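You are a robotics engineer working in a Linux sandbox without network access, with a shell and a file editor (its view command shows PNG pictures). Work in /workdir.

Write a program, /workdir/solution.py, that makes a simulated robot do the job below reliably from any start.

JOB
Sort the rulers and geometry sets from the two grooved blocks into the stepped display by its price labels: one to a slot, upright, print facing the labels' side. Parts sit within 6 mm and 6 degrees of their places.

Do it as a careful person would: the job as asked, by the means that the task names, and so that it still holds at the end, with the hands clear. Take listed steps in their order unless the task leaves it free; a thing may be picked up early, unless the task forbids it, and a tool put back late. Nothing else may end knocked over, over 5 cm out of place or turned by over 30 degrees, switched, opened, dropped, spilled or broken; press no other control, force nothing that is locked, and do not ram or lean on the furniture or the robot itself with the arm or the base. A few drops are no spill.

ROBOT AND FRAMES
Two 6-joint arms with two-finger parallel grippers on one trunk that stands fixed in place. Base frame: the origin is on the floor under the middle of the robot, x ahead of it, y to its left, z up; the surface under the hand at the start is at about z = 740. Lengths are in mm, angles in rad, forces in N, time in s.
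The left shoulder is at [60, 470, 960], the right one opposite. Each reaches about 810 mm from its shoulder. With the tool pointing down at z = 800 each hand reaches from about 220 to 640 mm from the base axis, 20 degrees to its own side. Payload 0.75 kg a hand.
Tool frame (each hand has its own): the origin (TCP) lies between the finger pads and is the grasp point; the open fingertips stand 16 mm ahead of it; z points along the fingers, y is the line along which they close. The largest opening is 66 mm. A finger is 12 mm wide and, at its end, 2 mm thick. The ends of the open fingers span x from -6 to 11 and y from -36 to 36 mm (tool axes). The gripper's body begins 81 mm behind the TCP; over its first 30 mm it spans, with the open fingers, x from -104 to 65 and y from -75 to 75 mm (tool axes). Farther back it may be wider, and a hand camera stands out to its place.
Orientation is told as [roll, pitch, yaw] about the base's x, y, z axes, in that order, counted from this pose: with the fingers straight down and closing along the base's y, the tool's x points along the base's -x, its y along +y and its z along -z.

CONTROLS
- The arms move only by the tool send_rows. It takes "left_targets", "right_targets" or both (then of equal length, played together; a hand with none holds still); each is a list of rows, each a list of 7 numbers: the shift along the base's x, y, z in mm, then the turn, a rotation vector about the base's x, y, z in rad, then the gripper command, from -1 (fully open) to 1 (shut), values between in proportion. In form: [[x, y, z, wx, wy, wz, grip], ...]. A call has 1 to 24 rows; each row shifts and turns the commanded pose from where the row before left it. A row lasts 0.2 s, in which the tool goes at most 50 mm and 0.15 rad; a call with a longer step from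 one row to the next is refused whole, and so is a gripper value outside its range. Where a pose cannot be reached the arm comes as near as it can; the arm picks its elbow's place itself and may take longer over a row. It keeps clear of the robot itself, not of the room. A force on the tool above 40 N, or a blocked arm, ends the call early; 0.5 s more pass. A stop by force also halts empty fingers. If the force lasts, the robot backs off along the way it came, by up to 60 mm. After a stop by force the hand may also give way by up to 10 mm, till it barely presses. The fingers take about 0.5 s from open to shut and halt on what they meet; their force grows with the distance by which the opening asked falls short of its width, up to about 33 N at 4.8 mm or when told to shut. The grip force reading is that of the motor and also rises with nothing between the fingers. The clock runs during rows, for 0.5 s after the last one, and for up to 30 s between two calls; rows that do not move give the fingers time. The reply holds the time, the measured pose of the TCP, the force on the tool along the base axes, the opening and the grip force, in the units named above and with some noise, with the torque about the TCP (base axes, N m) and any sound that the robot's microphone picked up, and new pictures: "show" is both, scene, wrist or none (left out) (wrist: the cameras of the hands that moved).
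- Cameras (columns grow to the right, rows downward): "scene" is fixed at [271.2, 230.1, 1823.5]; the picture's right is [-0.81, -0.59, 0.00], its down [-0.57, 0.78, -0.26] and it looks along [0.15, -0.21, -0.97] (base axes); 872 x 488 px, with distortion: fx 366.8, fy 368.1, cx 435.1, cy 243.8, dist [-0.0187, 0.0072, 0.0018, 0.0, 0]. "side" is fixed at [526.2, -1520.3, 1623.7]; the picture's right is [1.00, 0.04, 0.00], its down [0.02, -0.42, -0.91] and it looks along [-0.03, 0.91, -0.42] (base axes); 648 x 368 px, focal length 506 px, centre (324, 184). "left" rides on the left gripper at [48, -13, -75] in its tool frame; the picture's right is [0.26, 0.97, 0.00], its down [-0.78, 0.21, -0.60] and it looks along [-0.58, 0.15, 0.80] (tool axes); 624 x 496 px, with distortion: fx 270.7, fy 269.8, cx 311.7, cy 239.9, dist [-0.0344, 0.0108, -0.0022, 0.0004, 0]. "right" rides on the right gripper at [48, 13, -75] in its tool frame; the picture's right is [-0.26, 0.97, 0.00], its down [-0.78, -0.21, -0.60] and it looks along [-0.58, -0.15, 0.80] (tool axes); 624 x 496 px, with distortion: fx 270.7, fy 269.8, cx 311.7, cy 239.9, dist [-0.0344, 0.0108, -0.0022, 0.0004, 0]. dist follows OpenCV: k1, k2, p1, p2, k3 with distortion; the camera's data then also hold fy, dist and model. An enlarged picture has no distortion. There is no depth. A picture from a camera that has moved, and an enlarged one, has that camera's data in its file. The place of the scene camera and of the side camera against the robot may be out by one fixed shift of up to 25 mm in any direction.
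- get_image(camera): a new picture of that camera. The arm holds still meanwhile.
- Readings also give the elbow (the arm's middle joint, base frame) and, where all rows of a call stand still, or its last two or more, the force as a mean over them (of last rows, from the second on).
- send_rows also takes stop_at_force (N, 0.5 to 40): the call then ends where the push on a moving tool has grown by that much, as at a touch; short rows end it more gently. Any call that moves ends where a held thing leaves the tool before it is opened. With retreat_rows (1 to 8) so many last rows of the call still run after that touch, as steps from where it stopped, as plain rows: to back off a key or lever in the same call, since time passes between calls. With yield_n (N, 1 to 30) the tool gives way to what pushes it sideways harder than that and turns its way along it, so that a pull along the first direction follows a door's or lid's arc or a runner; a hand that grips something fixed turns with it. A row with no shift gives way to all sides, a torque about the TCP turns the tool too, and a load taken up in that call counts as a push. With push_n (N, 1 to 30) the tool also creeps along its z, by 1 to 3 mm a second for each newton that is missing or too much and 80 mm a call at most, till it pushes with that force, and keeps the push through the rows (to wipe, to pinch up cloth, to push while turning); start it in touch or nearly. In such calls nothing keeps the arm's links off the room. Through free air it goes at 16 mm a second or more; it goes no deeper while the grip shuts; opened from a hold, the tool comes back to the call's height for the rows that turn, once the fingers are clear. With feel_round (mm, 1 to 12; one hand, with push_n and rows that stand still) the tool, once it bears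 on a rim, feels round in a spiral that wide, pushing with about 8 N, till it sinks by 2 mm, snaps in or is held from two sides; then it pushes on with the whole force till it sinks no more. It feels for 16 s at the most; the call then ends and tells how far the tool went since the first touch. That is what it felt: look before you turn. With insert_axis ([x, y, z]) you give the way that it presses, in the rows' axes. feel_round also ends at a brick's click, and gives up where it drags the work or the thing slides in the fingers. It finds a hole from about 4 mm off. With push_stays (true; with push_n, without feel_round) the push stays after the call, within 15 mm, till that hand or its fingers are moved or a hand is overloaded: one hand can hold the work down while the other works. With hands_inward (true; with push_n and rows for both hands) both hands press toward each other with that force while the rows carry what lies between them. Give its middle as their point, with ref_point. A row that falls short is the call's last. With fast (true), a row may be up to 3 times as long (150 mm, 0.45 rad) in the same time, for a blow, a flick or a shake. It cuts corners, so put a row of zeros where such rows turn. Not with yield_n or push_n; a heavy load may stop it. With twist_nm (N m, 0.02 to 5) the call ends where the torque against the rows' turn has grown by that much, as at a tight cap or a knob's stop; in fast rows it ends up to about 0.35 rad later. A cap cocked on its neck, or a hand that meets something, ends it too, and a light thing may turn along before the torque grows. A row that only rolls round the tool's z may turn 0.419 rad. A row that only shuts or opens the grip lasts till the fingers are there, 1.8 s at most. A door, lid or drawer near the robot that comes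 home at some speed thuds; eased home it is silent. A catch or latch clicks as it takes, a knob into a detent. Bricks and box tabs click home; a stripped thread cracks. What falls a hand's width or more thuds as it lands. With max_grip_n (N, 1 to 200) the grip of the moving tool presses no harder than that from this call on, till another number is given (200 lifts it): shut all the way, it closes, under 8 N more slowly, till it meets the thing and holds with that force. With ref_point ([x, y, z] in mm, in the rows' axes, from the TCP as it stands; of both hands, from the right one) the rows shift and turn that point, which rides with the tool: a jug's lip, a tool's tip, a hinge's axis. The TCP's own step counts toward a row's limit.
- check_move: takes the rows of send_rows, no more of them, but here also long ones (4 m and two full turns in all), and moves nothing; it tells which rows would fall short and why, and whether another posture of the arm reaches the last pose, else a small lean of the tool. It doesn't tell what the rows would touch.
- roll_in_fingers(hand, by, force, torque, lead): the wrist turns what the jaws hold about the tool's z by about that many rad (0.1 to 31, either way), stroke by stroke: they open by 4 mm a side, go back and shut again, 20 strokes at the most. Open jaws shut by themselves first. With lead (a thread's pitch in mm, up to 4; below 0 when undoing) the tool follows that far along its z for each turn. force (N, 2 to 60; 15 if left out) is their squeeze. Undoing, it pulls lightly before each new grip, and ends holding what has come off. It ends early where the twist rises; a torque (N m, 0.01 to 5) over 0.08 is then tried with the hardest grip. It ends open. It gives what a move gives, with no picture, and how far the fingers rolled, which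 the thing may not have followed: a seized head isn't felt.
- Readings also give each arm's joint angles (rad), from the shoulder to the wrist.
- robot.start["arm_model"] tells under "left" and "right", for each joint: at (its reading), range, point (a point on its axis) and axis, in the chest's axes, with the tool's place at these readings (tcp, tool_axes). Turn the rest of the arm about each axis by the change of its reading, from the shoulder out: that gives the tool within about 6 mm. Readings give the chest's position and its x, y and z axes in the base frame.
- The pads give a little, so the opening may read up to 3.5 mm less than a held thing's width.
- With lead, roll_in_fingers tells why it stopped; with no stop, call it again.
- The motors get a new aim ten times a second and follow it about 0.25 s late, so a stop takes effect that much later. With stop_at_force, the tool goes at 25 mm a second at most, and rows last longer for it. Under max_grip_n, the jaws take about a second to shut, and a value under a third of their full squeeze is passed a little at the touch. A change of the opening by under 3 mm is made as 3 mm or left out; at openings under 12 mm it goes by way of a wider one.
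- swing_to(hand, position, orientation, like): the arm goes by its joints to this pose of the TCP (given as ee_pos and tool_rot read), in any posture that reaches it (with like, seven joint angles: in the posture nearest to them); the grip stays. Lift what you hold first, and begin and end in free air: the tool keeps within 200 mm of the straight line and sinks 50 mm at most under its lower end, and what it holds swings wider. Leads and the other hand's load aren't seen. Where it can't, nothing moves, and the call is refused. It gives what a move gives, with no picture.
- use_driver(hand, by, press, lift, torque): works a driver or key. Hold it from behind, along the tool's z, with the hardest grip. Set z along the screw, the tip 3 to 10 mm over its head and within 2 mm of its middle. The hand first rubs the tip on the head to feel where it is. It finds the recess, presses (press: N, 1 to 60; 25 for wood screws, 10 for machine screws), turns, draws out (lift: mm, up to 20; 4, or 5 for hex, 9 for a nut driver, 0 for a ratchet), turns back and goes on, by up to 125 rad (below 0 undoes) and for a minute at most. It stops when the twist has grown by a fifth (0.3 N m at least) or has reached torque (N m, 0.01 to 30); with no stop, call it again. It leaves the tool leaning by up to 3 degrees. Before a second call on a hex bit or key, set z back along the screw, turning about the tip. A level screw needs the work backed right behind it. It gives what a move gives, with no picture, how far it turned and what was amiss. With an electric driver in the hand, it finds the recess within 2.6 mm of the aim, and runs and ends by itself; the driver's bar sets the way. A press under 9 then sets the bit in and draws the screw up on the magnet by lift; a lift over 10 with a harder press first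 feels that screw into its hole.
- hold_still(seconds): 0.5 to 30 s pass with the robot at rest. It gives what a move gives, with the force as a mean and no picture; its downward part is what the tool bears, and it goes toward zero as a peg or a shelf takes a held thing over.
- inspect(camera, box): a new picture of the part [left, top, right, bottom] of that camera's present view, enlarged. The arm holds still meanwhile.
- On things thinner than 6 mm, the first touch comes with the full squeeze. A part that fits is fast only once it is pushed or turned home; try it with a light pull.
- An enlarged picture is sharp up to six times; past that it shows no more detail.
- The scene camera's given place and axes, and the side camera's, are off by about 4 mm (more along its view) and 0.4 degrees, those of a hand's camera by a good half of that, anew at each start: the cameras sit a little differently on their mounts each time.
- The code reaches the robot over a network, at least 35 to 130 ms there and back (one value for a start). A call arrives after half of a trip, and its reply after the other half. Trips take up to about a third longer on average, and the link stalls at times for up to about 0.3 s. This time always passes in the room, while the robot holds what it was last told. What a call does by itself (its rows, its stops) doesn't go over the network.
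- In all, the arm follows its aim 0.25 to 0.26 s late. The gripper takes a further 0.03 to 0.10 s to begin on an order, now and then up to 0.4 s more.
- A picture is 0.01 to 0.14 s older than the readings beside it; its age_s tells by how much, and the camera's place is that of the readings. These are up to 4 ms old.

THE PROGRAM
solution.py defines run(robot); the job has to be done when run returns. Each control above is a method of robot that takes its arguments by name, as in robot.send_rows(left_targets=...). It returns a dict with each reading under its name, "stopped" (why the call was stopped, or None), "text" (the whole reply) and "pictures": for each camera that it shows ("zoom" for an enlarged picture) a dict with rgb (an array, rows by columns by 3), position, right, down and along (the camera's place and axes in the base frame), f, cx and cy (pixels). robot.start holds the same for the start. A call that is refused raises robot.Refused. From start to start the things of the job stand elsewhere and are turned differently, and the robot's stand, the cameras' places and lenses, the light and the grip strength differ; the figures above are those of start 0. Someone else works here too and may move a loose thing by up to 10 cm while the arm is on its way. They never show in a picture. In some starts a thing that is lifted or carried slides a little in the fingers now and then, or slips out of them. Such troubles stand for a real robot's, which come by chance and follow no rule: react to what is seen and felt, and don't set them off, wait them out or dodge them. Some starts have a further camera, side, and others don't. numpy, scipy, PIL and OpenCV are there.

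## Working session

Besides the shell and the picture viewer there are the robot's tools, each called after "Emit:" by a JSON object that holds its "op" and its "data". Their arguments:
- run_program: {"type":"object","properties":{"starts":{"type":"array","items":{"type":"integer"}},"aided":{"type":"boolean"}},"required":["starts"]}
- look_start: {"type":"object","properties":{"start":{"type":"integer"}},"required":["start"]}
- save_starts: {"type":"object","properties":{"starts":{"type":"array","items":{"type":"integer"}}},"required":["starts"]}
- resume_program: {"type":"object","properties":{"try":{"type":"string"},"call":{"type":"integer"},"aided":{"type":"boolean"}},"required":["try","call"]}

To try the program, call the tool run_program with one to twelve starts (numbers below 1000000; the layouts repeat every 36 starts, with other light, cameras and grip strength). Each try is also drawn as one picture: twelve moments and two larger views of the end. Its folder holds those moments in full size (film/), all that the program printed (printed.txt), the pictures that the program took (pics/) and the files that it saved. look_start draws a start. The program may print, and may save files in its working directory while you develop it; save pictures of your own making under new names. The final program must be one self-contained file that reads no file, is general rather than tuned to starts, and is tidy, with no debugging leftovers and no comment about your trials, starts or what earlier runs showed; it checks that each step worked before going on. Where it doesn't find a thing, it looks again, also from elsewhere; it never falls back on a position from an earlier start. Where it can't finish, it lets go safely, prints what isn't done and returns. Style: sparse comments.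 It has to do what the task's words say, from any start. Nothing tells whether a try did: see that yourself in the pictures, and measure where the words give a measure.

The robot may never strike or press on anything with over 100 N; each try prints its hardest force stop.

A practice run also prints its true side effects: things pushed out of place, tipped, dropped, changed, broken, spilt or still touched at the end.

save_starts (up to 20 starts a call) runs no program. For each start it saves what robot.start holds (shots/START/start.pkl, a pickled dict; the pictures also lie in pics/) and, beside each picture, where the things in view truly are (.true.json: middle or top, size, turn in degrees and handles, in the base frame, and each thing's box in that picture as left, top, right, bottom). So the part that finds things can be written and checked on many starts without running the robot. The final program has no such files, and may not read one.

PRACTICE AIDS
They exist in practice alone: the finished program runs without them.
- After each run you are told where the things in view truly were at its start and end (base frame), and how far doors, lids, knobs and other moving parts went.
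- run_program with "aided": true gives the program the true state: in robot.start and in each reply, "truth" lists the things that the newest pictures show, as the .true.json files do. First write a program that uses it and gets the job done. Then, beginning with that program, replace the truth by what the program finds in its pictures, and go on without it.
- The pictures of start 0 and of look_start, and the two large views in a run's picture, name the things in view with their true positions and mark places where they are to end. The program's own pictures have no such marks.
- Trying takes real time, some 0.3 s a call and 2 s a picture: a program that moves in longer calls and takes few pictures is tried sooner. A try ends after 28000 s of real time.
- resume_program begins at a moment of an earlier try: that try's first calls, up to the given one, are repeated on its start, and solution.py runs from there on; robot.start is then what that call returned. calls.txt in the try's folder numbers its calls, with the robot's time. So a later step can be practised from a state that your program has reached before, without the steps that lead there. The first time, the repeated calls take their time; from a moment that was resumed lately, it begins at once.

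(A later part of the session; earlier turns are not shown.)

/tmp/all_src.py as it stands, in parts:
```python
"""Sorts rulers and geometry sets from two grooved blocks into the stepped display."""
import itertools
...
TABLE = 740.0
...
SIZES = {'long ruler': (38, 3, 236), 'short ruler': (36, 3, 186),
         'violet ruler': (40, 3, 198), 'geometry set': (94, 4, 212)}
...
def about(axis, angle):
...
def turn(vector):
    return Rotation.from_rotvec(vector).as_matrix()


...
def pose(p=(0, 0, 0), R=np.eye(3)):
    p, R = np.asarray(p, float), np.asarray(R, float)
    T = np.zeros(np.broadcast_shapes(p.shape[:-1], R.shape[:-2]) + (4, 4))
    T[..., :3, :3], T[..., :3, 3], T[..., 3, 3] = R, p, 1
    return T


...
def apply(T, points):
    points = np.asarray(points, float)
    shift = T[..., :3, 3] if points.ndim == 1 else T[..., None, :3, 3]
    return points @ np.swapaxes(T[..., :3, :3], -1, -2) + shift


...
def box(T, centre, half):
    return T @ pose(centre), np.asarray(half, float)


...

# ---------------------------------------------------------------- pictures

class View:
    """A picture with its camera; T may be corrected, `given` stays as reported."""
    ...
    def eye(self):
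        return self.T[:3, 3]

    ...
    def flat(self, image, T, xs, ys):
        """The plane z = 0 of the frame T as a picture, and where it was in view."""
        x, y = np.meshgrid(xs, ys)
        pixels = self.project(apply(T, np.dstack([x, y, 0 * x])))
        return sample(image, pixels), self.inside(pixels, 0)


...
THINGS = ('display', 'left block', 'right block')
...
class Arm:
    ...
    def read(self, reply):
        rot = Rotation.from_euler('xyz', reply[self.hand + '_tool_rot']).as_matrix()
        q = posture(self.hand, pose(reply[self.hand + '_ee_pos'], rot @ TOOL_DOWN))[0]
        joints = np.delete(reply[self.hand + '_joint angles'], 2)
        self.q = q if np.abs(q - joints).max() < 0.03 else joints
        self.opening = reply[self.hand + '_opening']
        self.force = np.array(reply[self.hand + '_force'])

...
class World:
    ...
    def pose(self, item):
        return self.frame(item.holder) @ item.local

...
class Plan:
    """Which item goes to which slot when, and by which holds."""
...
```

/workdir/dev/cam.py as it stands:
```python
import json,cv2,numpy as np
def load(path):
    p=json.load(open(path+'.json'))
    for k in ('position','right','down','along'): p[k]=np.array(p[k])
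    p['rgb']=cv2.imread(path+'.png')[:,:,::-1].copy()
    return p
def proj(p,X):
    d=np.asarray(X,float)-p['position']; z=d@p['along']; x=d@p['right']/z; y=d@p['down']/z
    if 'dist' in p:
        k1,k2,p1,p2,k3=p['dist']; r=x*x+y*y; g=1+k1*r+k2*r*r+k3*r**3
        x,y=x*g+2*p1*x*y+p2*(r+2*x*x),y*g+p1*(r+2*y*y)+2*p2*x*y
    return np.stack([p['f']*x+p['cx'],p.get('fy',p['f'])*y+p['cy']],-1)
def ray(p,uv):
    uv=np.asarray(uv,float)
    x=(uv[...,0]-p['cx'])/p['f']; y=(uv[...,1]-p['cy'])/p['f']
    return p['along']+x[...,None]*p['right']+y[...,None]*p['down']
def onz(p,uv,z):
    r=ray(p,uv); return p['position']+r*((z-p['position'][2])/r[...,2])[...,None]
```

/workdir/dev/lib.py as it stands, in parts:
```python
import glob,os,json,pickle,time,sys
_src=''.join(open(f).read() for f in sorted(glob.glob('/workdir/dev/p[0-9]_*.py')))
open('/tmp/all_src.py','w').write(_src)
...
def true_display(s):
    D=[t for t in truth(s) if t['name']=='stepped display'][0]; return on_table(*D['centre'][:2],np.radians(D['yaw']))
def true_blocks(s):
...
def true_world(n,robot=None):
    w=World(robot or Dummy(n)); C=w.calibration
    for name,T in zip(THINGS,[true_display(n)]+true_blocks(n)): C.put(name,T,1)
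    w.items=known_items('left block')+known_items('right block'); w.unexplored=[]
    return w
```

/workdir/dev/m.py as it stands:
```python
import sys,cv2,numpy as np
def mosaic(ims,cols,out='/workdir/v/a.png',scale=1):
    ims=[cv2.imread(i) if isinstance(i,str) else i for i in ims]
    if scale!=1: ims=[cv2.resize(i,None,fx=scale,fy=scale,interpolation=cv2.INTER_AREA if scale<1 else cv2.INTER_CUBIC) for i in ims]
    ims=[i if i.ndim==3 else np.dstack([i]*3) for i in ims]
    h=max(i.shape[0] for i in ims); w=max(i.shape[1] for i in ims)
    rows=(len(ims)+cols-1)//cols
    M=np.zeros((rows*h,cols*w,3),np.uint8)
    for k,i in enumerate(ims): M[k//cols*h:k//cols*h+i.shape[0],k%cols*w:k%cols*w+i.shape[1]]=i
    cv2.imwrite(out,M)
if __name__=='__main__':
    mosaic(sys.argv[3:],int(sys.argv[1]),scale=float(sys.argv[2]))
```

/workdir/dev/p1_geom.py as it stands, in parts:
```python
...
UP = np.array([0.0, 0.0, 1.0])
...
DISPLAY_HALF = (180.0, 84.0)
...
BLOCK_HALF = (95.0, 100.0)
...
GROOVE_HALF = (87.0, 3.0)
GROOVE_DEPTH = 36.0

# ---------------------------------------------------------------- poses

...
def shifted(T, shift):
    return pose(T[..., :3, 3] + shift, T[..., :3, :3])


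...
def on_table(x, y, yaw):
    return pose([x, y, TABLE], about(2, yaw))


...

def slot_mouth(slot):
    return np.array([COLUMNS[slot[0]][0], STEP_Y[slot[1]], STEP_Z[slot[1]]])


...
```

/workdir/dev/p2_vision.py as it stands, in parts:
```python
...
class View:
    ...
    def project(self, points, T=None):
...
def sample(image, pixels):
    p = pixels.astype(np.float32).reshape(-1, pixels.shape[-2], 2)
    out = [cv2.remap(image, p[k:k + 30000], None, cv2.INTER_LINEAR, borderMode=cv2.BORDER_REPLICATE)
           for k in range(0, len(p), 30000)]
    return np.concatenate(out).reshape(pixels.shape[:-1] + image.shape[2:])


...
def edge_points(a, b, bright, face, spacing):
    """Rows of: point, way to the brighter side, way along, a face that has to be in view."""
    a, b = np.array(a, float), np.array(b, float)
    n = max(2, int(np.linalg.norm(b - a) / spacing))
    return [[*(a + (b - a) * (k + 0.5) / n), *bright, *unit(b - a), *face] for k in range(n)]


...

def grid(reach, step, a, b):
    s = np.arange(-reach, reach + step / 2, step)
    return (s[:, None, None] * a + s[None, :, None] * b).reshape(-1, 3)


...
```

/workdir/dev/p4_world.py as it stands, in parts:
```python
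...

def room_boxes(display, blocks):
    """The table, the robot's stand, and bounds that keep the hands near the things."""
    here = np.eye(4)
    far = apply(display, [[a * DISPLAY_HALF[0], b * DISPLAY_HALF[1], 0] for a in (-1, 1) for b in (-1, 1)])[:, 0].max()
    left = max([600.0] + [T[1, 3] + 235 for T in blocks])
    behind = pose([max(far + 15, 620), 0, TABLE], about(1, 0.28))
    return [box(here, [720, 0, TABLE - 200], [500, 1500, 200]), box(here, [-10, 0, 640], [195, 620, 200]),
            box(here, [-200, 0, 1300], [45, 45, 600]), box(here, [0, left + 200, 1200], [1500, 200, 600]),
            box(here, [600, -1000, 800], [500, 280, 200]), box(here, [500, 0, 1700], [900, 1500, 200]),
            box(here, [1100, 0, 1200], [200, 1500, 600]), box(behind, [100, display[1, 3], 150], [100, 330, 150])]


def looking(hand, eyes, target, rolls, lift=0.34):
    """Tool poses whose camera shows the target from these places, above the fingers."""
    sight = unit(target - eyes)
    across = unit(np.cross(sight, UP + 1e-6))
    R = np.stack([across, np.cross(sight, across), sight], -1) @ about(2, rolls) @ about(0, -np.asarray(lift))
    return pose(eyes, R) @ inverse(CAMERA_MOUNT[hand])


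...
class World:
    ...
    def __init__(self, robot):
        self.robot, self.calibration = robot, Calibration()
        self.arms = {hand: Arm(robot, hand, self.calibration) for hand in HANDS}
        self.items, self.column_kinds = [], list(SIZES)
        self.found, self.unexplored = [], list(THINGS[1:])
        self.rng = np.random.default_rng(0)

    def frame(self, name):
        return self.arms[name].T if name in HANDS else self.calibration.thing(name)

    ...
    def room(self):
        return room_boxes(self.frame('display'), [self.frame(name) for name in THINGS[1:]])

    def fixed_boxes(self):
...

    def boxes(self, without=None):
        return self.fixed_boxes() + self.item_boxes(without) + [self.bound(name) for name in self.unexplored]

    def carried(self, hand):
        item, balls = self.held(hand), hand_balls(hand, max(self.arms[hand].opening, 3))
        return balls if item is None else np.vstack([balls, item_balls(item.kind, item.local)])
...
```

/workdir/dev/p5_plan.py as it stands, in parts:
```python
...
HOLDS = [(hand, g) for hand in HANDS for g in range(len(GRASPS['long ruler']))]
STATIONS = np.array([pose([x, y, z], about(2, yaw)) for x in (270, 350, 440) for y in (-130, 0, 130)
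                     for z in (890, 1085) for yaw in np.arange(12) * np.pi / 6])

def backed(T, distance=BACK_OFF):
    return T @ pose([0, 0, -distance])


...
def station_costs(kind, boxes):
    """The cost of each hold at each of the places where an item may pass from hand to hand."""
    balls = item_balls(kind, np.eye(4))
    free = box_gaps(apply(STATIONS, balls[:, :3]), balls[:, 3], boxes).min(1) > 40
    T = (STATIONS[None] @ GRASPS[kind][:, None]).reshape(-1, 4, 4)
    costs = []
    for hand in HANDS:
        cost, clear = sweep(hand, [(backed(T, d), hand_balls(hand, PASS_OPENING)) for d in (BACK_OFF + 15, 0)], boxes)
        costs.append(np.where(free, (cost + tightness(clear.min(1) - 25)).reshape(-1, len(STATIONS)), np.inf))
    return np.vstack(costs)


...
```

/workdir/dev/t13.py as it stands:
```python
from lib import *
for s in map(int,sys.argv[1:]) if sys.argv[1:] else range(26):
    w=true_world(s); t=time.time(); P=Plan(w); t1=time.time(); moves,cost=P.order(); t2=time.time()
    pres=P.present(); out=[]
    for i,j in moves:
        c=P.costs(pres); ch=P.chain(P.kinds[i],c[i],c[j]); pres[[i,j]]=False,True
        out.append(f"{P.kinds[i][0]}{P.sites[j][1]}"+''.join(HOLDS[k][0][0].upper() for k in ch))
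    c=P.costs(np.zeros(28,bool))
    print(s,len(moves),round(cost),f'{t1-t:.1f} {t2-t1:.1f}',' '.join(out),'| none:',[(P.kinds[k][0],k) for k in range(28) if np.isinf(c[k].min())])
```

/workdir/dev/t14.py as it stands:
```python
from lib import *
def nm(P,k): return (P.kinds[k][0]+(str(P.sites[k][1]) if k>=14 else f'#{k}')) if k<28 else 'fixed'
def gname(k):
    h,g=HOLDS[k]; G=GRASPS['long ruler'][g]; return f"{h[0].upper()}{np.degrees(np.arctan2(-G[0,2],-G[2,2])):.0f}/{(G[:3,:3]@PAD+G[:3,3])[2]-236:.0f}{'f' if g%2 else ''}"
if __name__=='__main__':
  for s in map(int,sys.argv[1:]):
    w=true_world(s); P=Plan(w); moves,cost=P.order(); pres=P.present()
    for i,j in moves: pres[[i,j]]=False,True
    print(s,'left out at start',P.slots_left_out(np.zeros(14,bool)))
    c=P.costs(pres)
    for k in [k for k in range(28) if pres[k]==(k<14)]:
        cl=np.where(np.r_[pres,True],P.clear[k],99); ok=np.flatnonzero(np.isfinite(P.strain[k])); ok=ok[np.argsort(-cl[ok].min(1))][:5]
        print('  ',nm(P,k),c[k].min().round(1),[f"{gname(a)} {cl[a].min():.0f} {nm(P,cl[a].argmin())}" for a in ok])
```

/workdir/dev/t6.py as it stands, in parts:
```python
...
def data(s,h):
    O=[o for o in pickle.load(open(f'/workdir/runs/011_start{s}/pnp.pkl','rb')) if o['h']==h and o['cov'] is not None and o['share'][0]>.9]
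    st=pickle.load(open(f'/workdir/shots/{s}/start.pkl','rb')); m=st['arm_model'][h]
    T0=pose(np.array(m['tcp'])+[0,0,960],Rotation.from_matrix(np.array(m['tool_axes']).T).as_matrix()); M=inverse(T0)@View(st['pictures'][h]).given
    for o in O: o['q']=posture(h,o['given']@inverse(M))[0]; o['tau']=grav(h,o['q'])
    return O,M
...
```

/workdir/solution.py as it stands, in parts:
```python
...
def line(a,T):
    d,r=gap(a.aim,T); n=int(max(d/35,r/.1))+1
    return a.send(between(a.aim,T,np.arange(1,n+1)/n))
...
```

```bash
cd /workdir/dev; grep -l "shelf plan" -r ../shots/*/pics/*.true.json | wc -l; cat > /tmp/c.py <<'E'
import sys; sys.path.insert(0,'/workdir/dev')
from lib import *
for s in range(26):
    D=true_display(s); far=apply(D,[[a*180,b*84,0] for a in(-1,1) for b in(-1,1)])[:,0].max()
    o={}
    for f in glob.glob(f'/workdir/shots/{s}/pics/*.true.json'):
        for t in json.load(open(f))['things']:
            if t['name'] not in SIZES and t['name'] not in('stepped display','grooved block') and 'centre' in t and t['centre'][1]>-700: o[t['name']]=t
    print(s,D[:2,3],round(far),[(t['name'][:9],t['centre'],t['yaw'],t['size']) for t in o.values()])
ims=[]
for s in range(0,26):
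    v=View(pickle.load(open(f'/workdir/shots/{s}/start.pkl','rb'))['pictures']['scene'])
    im,_=v.flat(v.rgb,pose([0,0,TABLE]),np.arange(950,250,-5.),np.arange(550,-550,-5.)); im=np.ascontiguousarray(im.transpose(1,0,2)[...,::-1].astype(np.uint8))
    D=true_display(s); far=apply(D,[[a*180,b*84,0] for a in(-1,1) for b in(-1,1)])[:,0].max(); x=max(far+15,620); y=D[1,3]
    cv2.line(im,(int((550-y-330)/5),int((950-x)/5)),(int((550-y+330)/5),int((950-x)/5)),(0,0,255)); cv2.line(im,(110,0),(110,140),(0,255,0)); cv2.putText(im,str(s),(2,135),0,.5,(0,255,255)); ims.append(im)
mosaic(ims,6)
E
python /tmp/c.py | sed 's/np.float64//g' | head -8
```

```text
0
0 [573.  28.] 663 []
1 [564.  52.] 651 []
2 [557.  18.] 702 []
3 [574. 115.] 739 []
4 [455. -30.] 650 []
5 [505.  70.] 592 []
6 [502.  71.] 701 []
7 [440.  56.] 548 []
```

View /workdir/v/a.png

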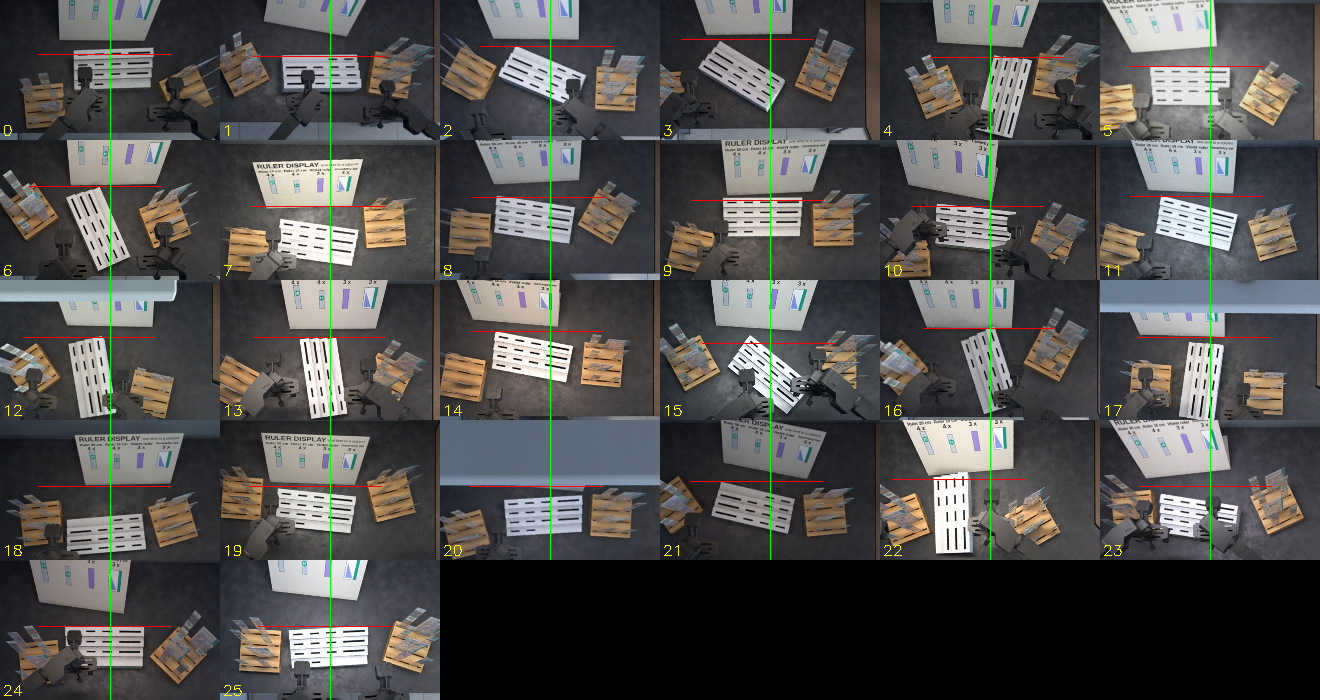

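```bash
cd /workdir/dev; cat > /tmp/c.py <<'E'
import sys; sys.path.insert(0,'/workdir/dev')
from t14 import *
w=true_world(4); P=Plan(w); k='short ruler'; n=52
S=P.stations[k]; W=P.passes[k]
print('stations per hold',[(gname(a),int(np.isfinite(S[a]).sum())) for a in range(0,n,2)])
for a in range(0,n,2): print(gname(a).ljust(12),''.join('.' if np.isinf(x) else str(min(9,int(x-3))) for x in W[a:a+2,n:].reshape(2,26,2).min((0,2))))
print([gname(a) for a in range(n,2*n,2)])
E
python /tmp/c.py
```

```text
stations per hold [('L-90/-18', 28), ('L-75/-18', 27), ('L-60/-18', 20), ('L-45/-18', 0), ('L-30/-18', 0), ('L-15/-18', 0), ('L-0/-18', 0), ('L15/-18', 0), ('L30/-18', 0), ('L45/-18', 0), ('L60/-18', 19), ('L75/-18', 25), ('L90/-18', 28), ('L-90/-55', 33), ('L-90/-95', 36), ('L-75/-55', 33), ('L-75/-95', 34), ('L75/-55', 32), ('L75/-95', 33), ('L90/-55', 33), ('L90/-95', 20), ('L-135/-214', 0), ('L-90/-214', 19), ('L90/-214', 12), ('L135/-214', 0), ('L180/-214', 0)]
L-90/-18     .................0000.10..
L-75/-18     .................1000.10..
L-60/-18     .................1000..0..
L-45/-18     ..........................
L-30/-18     ..........................
L-15/-18     ..........................
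L-0/-18      ..........................
L15/-18      ..........................
L30/-18      ..........................
L45/-18      ..........................
L60/-18      .............0010.....0...
L75/-18      .............0010.....01..
L90/-18      .............0000.....01..
L-90/-55     ..........000.....0.0..0..
L-90/-95     ..........000....0.0...0..
L-75/-55     ..........110.....0.0..0..
L-75/-95     ..........000....0.0...0..
L75/-55      011...........0.0.....0...
L75/-95      000..........0.0......0...
L90/-55      000...........0.0.....0...
L90/-95      000..........0.0......0...
L-135/-214   ..........................
L-90/-214    11........100....0000.....
L90/-214     001........110000.........
L135/-214    ..........................
L180/-214    ..........................
['R-90/-18', 'R-75/-18', 'R-60/-18', 'R-45/-18', 'R-30/-18', 'R-15/-18', 'R-0/-18', 'R15/-18', 'R30/-18', 'R45/-18', 'R60/-18', 'R75/-18', 'R90/-18', 'R-90/-55', 'R-90/-95', 'R-75/-55', 'R-75/-95', 'R75/-55', 'R75/-95', 'R90/-55', 'R90/-95', 'R-135/-214', 'R-90/-214', 'R90/-214', 'R135/-214', 'R180/-214']
```

```bash
cd /workdir/dev; python - <<'E'
s=open('p2_vision.py').read()
s=s.rstrip('\n')+'''


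def search_sign(view, display):
    """The foot of the leaning sign behind the display, or None."""
    rows = np.array(edge_points([0, -SIGN_HALF, 0], [0, SIGN_HALF, 0], [1, 0, 0], UP, 14)
                    + edge_points([0, -SIGN_HALF, 0], [45, -SIGN_HALF, 150], [0, 1, 0], UP, 10)
                    + edge_points([0, SIGN_HALF, 0], [45, SIGN_HALF, 150], [0, -1, 0], UP, 10))
    far = footprint('display', display)[:, 0].max()
    shifts, best = grid(170, 5.0, [0.7, 0, 0], [0, 1, 0]), (0.3, None)
    for yaw in np.arange(-0.3, 0.31, 0.04):
        T = on_table(max(far, 600) + 110, display[1, 3], yaw)
        points, bright = apply(T, rows[:, :3]) + shifts[:, None], 7 * rows[:, 3:6] @ T[:3, :3].T
        light, dark = (np.log(sample(view.grey, view.project(points + s * bright)) + 12) for s in (1, -1))
        score = np.clip(light - dark, -0.5, 0.5)
        score = np.min([part.mean(1) for part in np.split(score, [30, 45], 1)], 0) / 2 + score.mean(1) / 2
        if score.max() > best[0]:
            best = score.max(), shifted(T, shifts[score.argmax()])
    return best[1]


'''
s=s.replace("def grid(reach, step, a, b):\n    s = np.arange(-reach, reach + step / 2, step)\n    return (s[:, None, None] * a + s[None, :, None] * b).reshape(-1, 3)","def grid(reach, step, a, b):\n    s = np.arange(-reach, reach + step / 2, step)\n    return (s[:, None, None] * a + s[None, :, None] * b).reshape(-1, 3)")
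open('p2_vision.py','w').write(s)
s=open('p1_geom.py').read()
s=s.replace("GROOVE_DEPTH = 36.0\n","GROOVE_DEPTH = 36.0\nSIGN_HALF, SIGN_LEAN = 210.0, 0.29\n")
s=s.replace("def slot_mouth(slot):",'''def footprint(shape, T):
    a, b = DISPLAY_HALF if shape == 'display' else BLOCK_HALF
    return apply(T, [[-a, -b, 0], [a, -b, 0], [a, b, 0], [-a, b, 0]])


def slot_mouth(slot):''')
open('p1_geom.py','w').write(s)
E
cat > /tmp/c.py <<'E'
import sys; sys.path.insert(0,'/workdir/dev')
from lib import *
ims=[]; out={}
for s in range(0,26):
    v=View(pickle.load(open(f'/workdir/shots/{s}/start.pkl','rb'))['pictures']['scene'])
    im,_=v.flat(v.rgb,pose([0,0,TABLE]),np.arange(950,450,-5.),np.arange(450,-350,-5.)); im=np.ascontiguousarray(im.transpose(1,0,2)[...,::-1].astype(np.uint8))
    t=time.time(); S=search_sign(v,true_display(s)); out[s]=S
    if S is not None:
        p=apply(S,[[0,-210,0],[0,210,0]]); cv2.line(im,*[(int((450-y)/5),int((950-x)/5)) for x,y,_ in p],(0,0,255))
    cv2.putText(im,str(s),(2,95),0,.5,(0,255,255)); ims.append(im)
print(time.time()-t); pickle.dump(out,open('/workdir/dev/signs.pkl','wb'))
mosaic(ims,7)
E
python /tmp/c.py
```

```text
0.8469181060791016
```

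View /workdir/v/a.png

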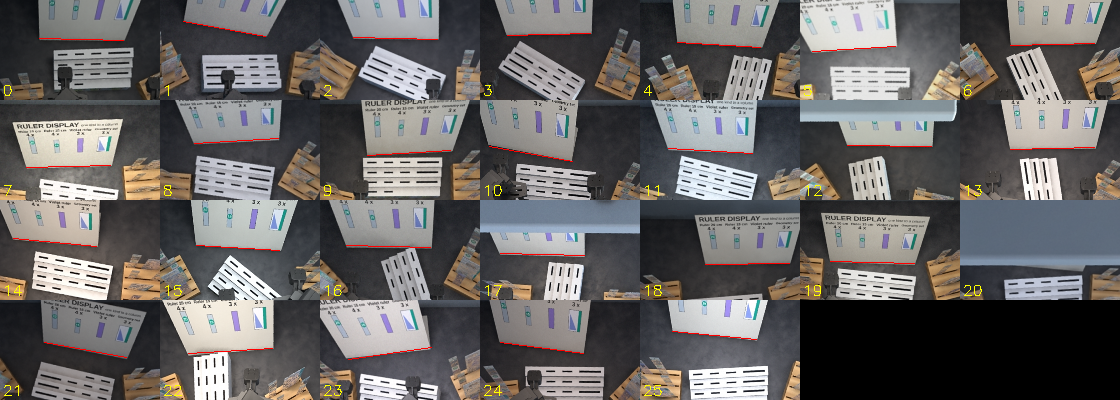

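```bash
cd /workdir/dev; python - <<'E'
s=open('p4_world.py').read()
a=s.index("def room_boxes"); b=s.index("def looking")
s=s[:a]+'''def room_boxes(left):
    """The table, the robot's stand, and bounds that keep the hands near the things."""
    here = np.eye(4)
    return [box(here, [720, 0, TABLE - 200], [500, 1500, 200]), box(here, [-10, 0, 640], [195, 620, 200]),
            box(here, [-200, 0, 1300], [45, 45, 600]), box(here, [0, left + 200, 1200], [1500, 200, 600]),
            box(here, [600, -1000, 800], [500, 280, 200]), box(here, [500, 0, 1700], [900, 1500, 200]),
            box(here, [1100, 0, 1200], [200, 1500, 600])]


def sign_box(sign, display):
    """The sign, or all the room where it may stand if it was not seen."""
    half = SIGN_HALF + 8
    if sign is None:
        sign, half = on_table(max(footprint('display', display)[:, 0].max() + 15, 620), display[1, 3], 0), half + 100
    return box(sign @ pose(R=about(1, SIGN_LEAN)), [94, 0, 150], [100, half, 150])


'''+s[b:]
s=s.replace('''        self.found, self.unexplored = [], list(THINGS[1:])
''','''        self.sign, self.mapped, self.unexplored = None, False, list(THINGS[1:])
''')
s=s.replace('''        return room_boxes(self.frame('display'), [self.frame(name) for name in THINGS[1:]])
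''','''        return room_boxes(self.left_wall) + [self.sign]
''')
s=s.replace("self.sign, self.mapped, self.unexplored = None, False, list(THINGS[1:])","self.sign, self.left_wall, self.unexplored = None, 600.0, list(THINGS[1:])")
s=s.replace('''    def boxes(self, without=None):
''','''    def boxes(self, without=None):
        if self.sign is None:
            return room_boxes(self.left_wall) + [box(np.eye(4), [620, 0, TABLE], [390, 700, 250]),
                                                 box(np.eye(4), [820, 0, TABLE], [200, 500, 290])]
''')
open('p4_world.py','w').write(s)
s=open('p5_plan.py').read()
a=s.index("STATIONS = "); b=s.index("def backed")
s=s[:a]+'''

def station_poses(count=500):
    """Poses of an item's middle where it may pass from hand to hand."""
    rng = np.random.default_rng(0)
    R = turn(rng.normal(size=(count, 3)) * [0.9, 0.9, 0]) @ about(2, rng.uniform(0, 2 * np.pi, count))
    return pose(rng.uniform([170, -160, 1010], [430, 160, 1250], (count, 3)), R)


STATIONS = {kind: station_poses() @ pose([0, 0, -size[2] / 2]) for kind, size in SIZES.items()}


'''+s[b:]
s=s.replace("apply(STATIONS, balls","apply(STATIONS[kind], balls").replace("(STATIONS[None] @","(STATIONS[kind][None] @").replace("len(STATIONS))","len(free))")
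open('p5_plan.py','w').write(s)
s=open('lib.py').read()
s=s.replace("w.unexplored=[]","w.unexplored=[]\n    w.sign=sign_box(pickle.load(open('/workdir/dev/signs.pkl','rb'))[n],w.frame('display')); w.left_wall=max(600,w.frame('left block')[1,3]+235)")
open('lib.py','w').write(s)
E
cat > /tmp/c.py <<'E'
import sys; sys.path.insert(0,'/workdir/dev')
from t14 import *
w=true_world(4); t=time.time(); P=Plan(w); print(time.time()-t); k='short ruler'; n=52
S=P.stations[k]; W=P.passes[k]
for a in range(0,n,2): print(gname(a).ljust(12),''.join('.' if np.isinf(x) else str(min(9,int(x-3))) for x in W[a:a+2,n:].reshape(2,26,2).min((0,2))),int(np.isfinite(S[a]).sum()))
E
python /tmp/c.py; python t13.py | cut -c1-200
```

```text
1.8311669826507568
L-90/-18     .................000001000 55
L-75/-18     .................100000000 48
L-60/-18     .................100000000 59
L-45/-18     ..............0..100000000 54
L-30/-18     ..............0.0100000000 44
L-15/-18     .............00.0100000000 45
L-0/-18      .............0010100000000 44
L15/-18      .............0010.00000000 49
L30/-18      .............0010.0.000000 53
L45/-18      .............0010...000000 55
L60/-18      .............0010....00000 60
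L75/-18      .............0010....00000 55
L90/-18      .............0000....00000 56
L-90/-55     .....00000000.....0.00.000 56
L-90/-95     ...0000000000....0.0.0.000 48
L-75/-55     ......1111110.....0.00.000 53
L-75/-95     ....000000000....0.0.0.000 59
L75/-55      0111111.......0.0....00.00 53
L75/-95      000000000....0.0.....00.00 51
L90/-55      00000000......0.0....00.00 59
L90/-95      0000000000...0.0.....00.10 59
L-135/-214   000000000000000000000..... 33
L-90/-214    0000000000000....0000..... 42
L90/-214     00000000000010000......... 45
L135/-214    000000000000000000001..... 38
L180/-214    000000000000000000000..... 33
0 12 41 2.1 0.2 g1R g2LR v1L v2RL s0L s1RL s2RLRL l0L s3LRL l1L l3RL l2RL | none: [('v', 24), ('g', 27)]
1 11 50 1.9 0.3 s1LRL s2R l1RLR v1RL g1LRL v2L g3RL s3RLR g2RL l3RLR l2LR | none: [('l', 0), ('v', 2), ('l', 14), ('s', 18)]
2 11 49 1.8 0.2 v1LR s0R s1LRLR l0R l1RLR g3L g2R v2RLR s2RLR s3LR l2LR | none: [('l', 0), ('g', 25)]
3 11 55 1.7 0.2 g3RL v2LR v1RLR s0LR s2R s1LR l0RLR s3RLR l2LR l1LR l3RLR | none: [('g', 25), ('g', 26)]
4 14 21 1.7 0.3 l0L l2LR l1R s2LR s0RL s1LR v1LR g1L v2L g2R l3R g3R s3R v3R | none: []
5 14 39 1.7 0.3 l0L s0L s2L s3RL l1L l2RL v1L v3LRL l3RL v2RLR g1L g2R g3RLR s1RL | none: []
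6 9 13 1.6 0.2 g1R v1R s0R s1L l0LR g2L v2LR v3L s3L | none: [('l', 0), ('l', 7), ('l', 9), ('g', 12)]
7 14 14 1.9 0.5 s3L l2L l3L s1L g1R v3R g2L g3R l0R s0R v1L v2L s2RL l1RL | none: []
8 11 30 2.1 0.2 s1L s2RLRL l0L l1L l2RL s0L v1R v2LR g1RLR g3LR g2R | none: [('l', 17), ('s', 21)]
9 13 37 2.2 0.3 g1RL s0L g2R v2L l0L v3LRL s3RL v1RL s2LRL l1L l3RL l2RL g3LR | none: []
10 14 30 2.5 0.4 l0L s0L s2L s3RL l1L l3RL v3LR l2RL v1L v2RLR g1L g2R g3R s1RL | none: []
11 12 28 2.2 0.2 s1L s2LRL l0L l2RL l1L s0RL v1LR v2LR g1R v3R g2R g3LR | none: [('l', 17), ('s', 21)]
12 14 26 2.8 0.5 l0L l1LRL l3RL l2RL s0L g1L v1L s1L s2RL g2R s3R v3R g3L v2L | none: []
13 14 16 2.9 0.7 g2RL g1R v1RL s0R s1L l0R s2RL l1RL l2L g3L v2L v3L l3L s3L | none: []
14 9 28 3.0 0.2 v1L s1RLRL v2RLR g1RLR g2R s0L l0L l1L g3LR | none: [('l', 16), ('l', 17), ('s', 21), ('v', 24)]
15 12 36 2.4 0.3 s0L l0L l3R s1RLR v1LRLR s2LR g1R v2R g2R s3R v3LRLR g3LR | none: [('l', 15), ('l', 16)]
16 14 34 2.7 0.5 l2LR l1R s0RL s1LR l0LRL s2LR v2LR v1L g1RL g2R l3R s3R v3R g3LR | none: []
17 14 20 2.3 0.3 l0L l2R g1L s0L s1L s2RL v1L v2L g2R l1LRL l3R s3R g3R v3R | none: []
18 14 14 2.6 0.6 s0R l3RL s1R g1L v1L l1R g2R s2L s3L g3R l0LR v2L v3R l2LR | none: []
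19 8 9 2.8 0.4 v3L s1L l0L s2RL v1R g1L g2R s0L | none: [('l', 0), ('v', 2), ('l', 7), ('l', 9), ('g', 12)]
20 14 19 3.0 0.6 g3RL v3RL l1L s3L l3L l0R s0R g1L s1L v1L v2L l2RL g2R s2RL | none: []
21 14 38 2.6 0.7 s0R l0R l1RLR s1LRL s2RL v1RL g2L g3R v2L l3LR l2LR s3L v3L g1RL | none: []
22 14 34 2.9 0.5 l0LRL l1LRL l3RL l2RL s3RL s0L s1L s2RL v1L g1L v2L g3R v3RL g2RL | none: []
23 13 26 2.9 0.7 l0L g1L s2L g2R v3R g3RLR s0R v1L v2LRL s3L l1L l3RL s1RL | none: [('l', 7)]
24 14 27 3.1 0.4 l0R s2L l1L s1RLR g1R v3R g2LR g3R s3RL l3L v1L s0L v2LRL l2RL | none: []
25 14 21 2.7 0.5 s2L g1R g2R g3LR v3L s1RL l1L v1L v2RL l0R s3RL l2L s0L l3RL | none: []
```

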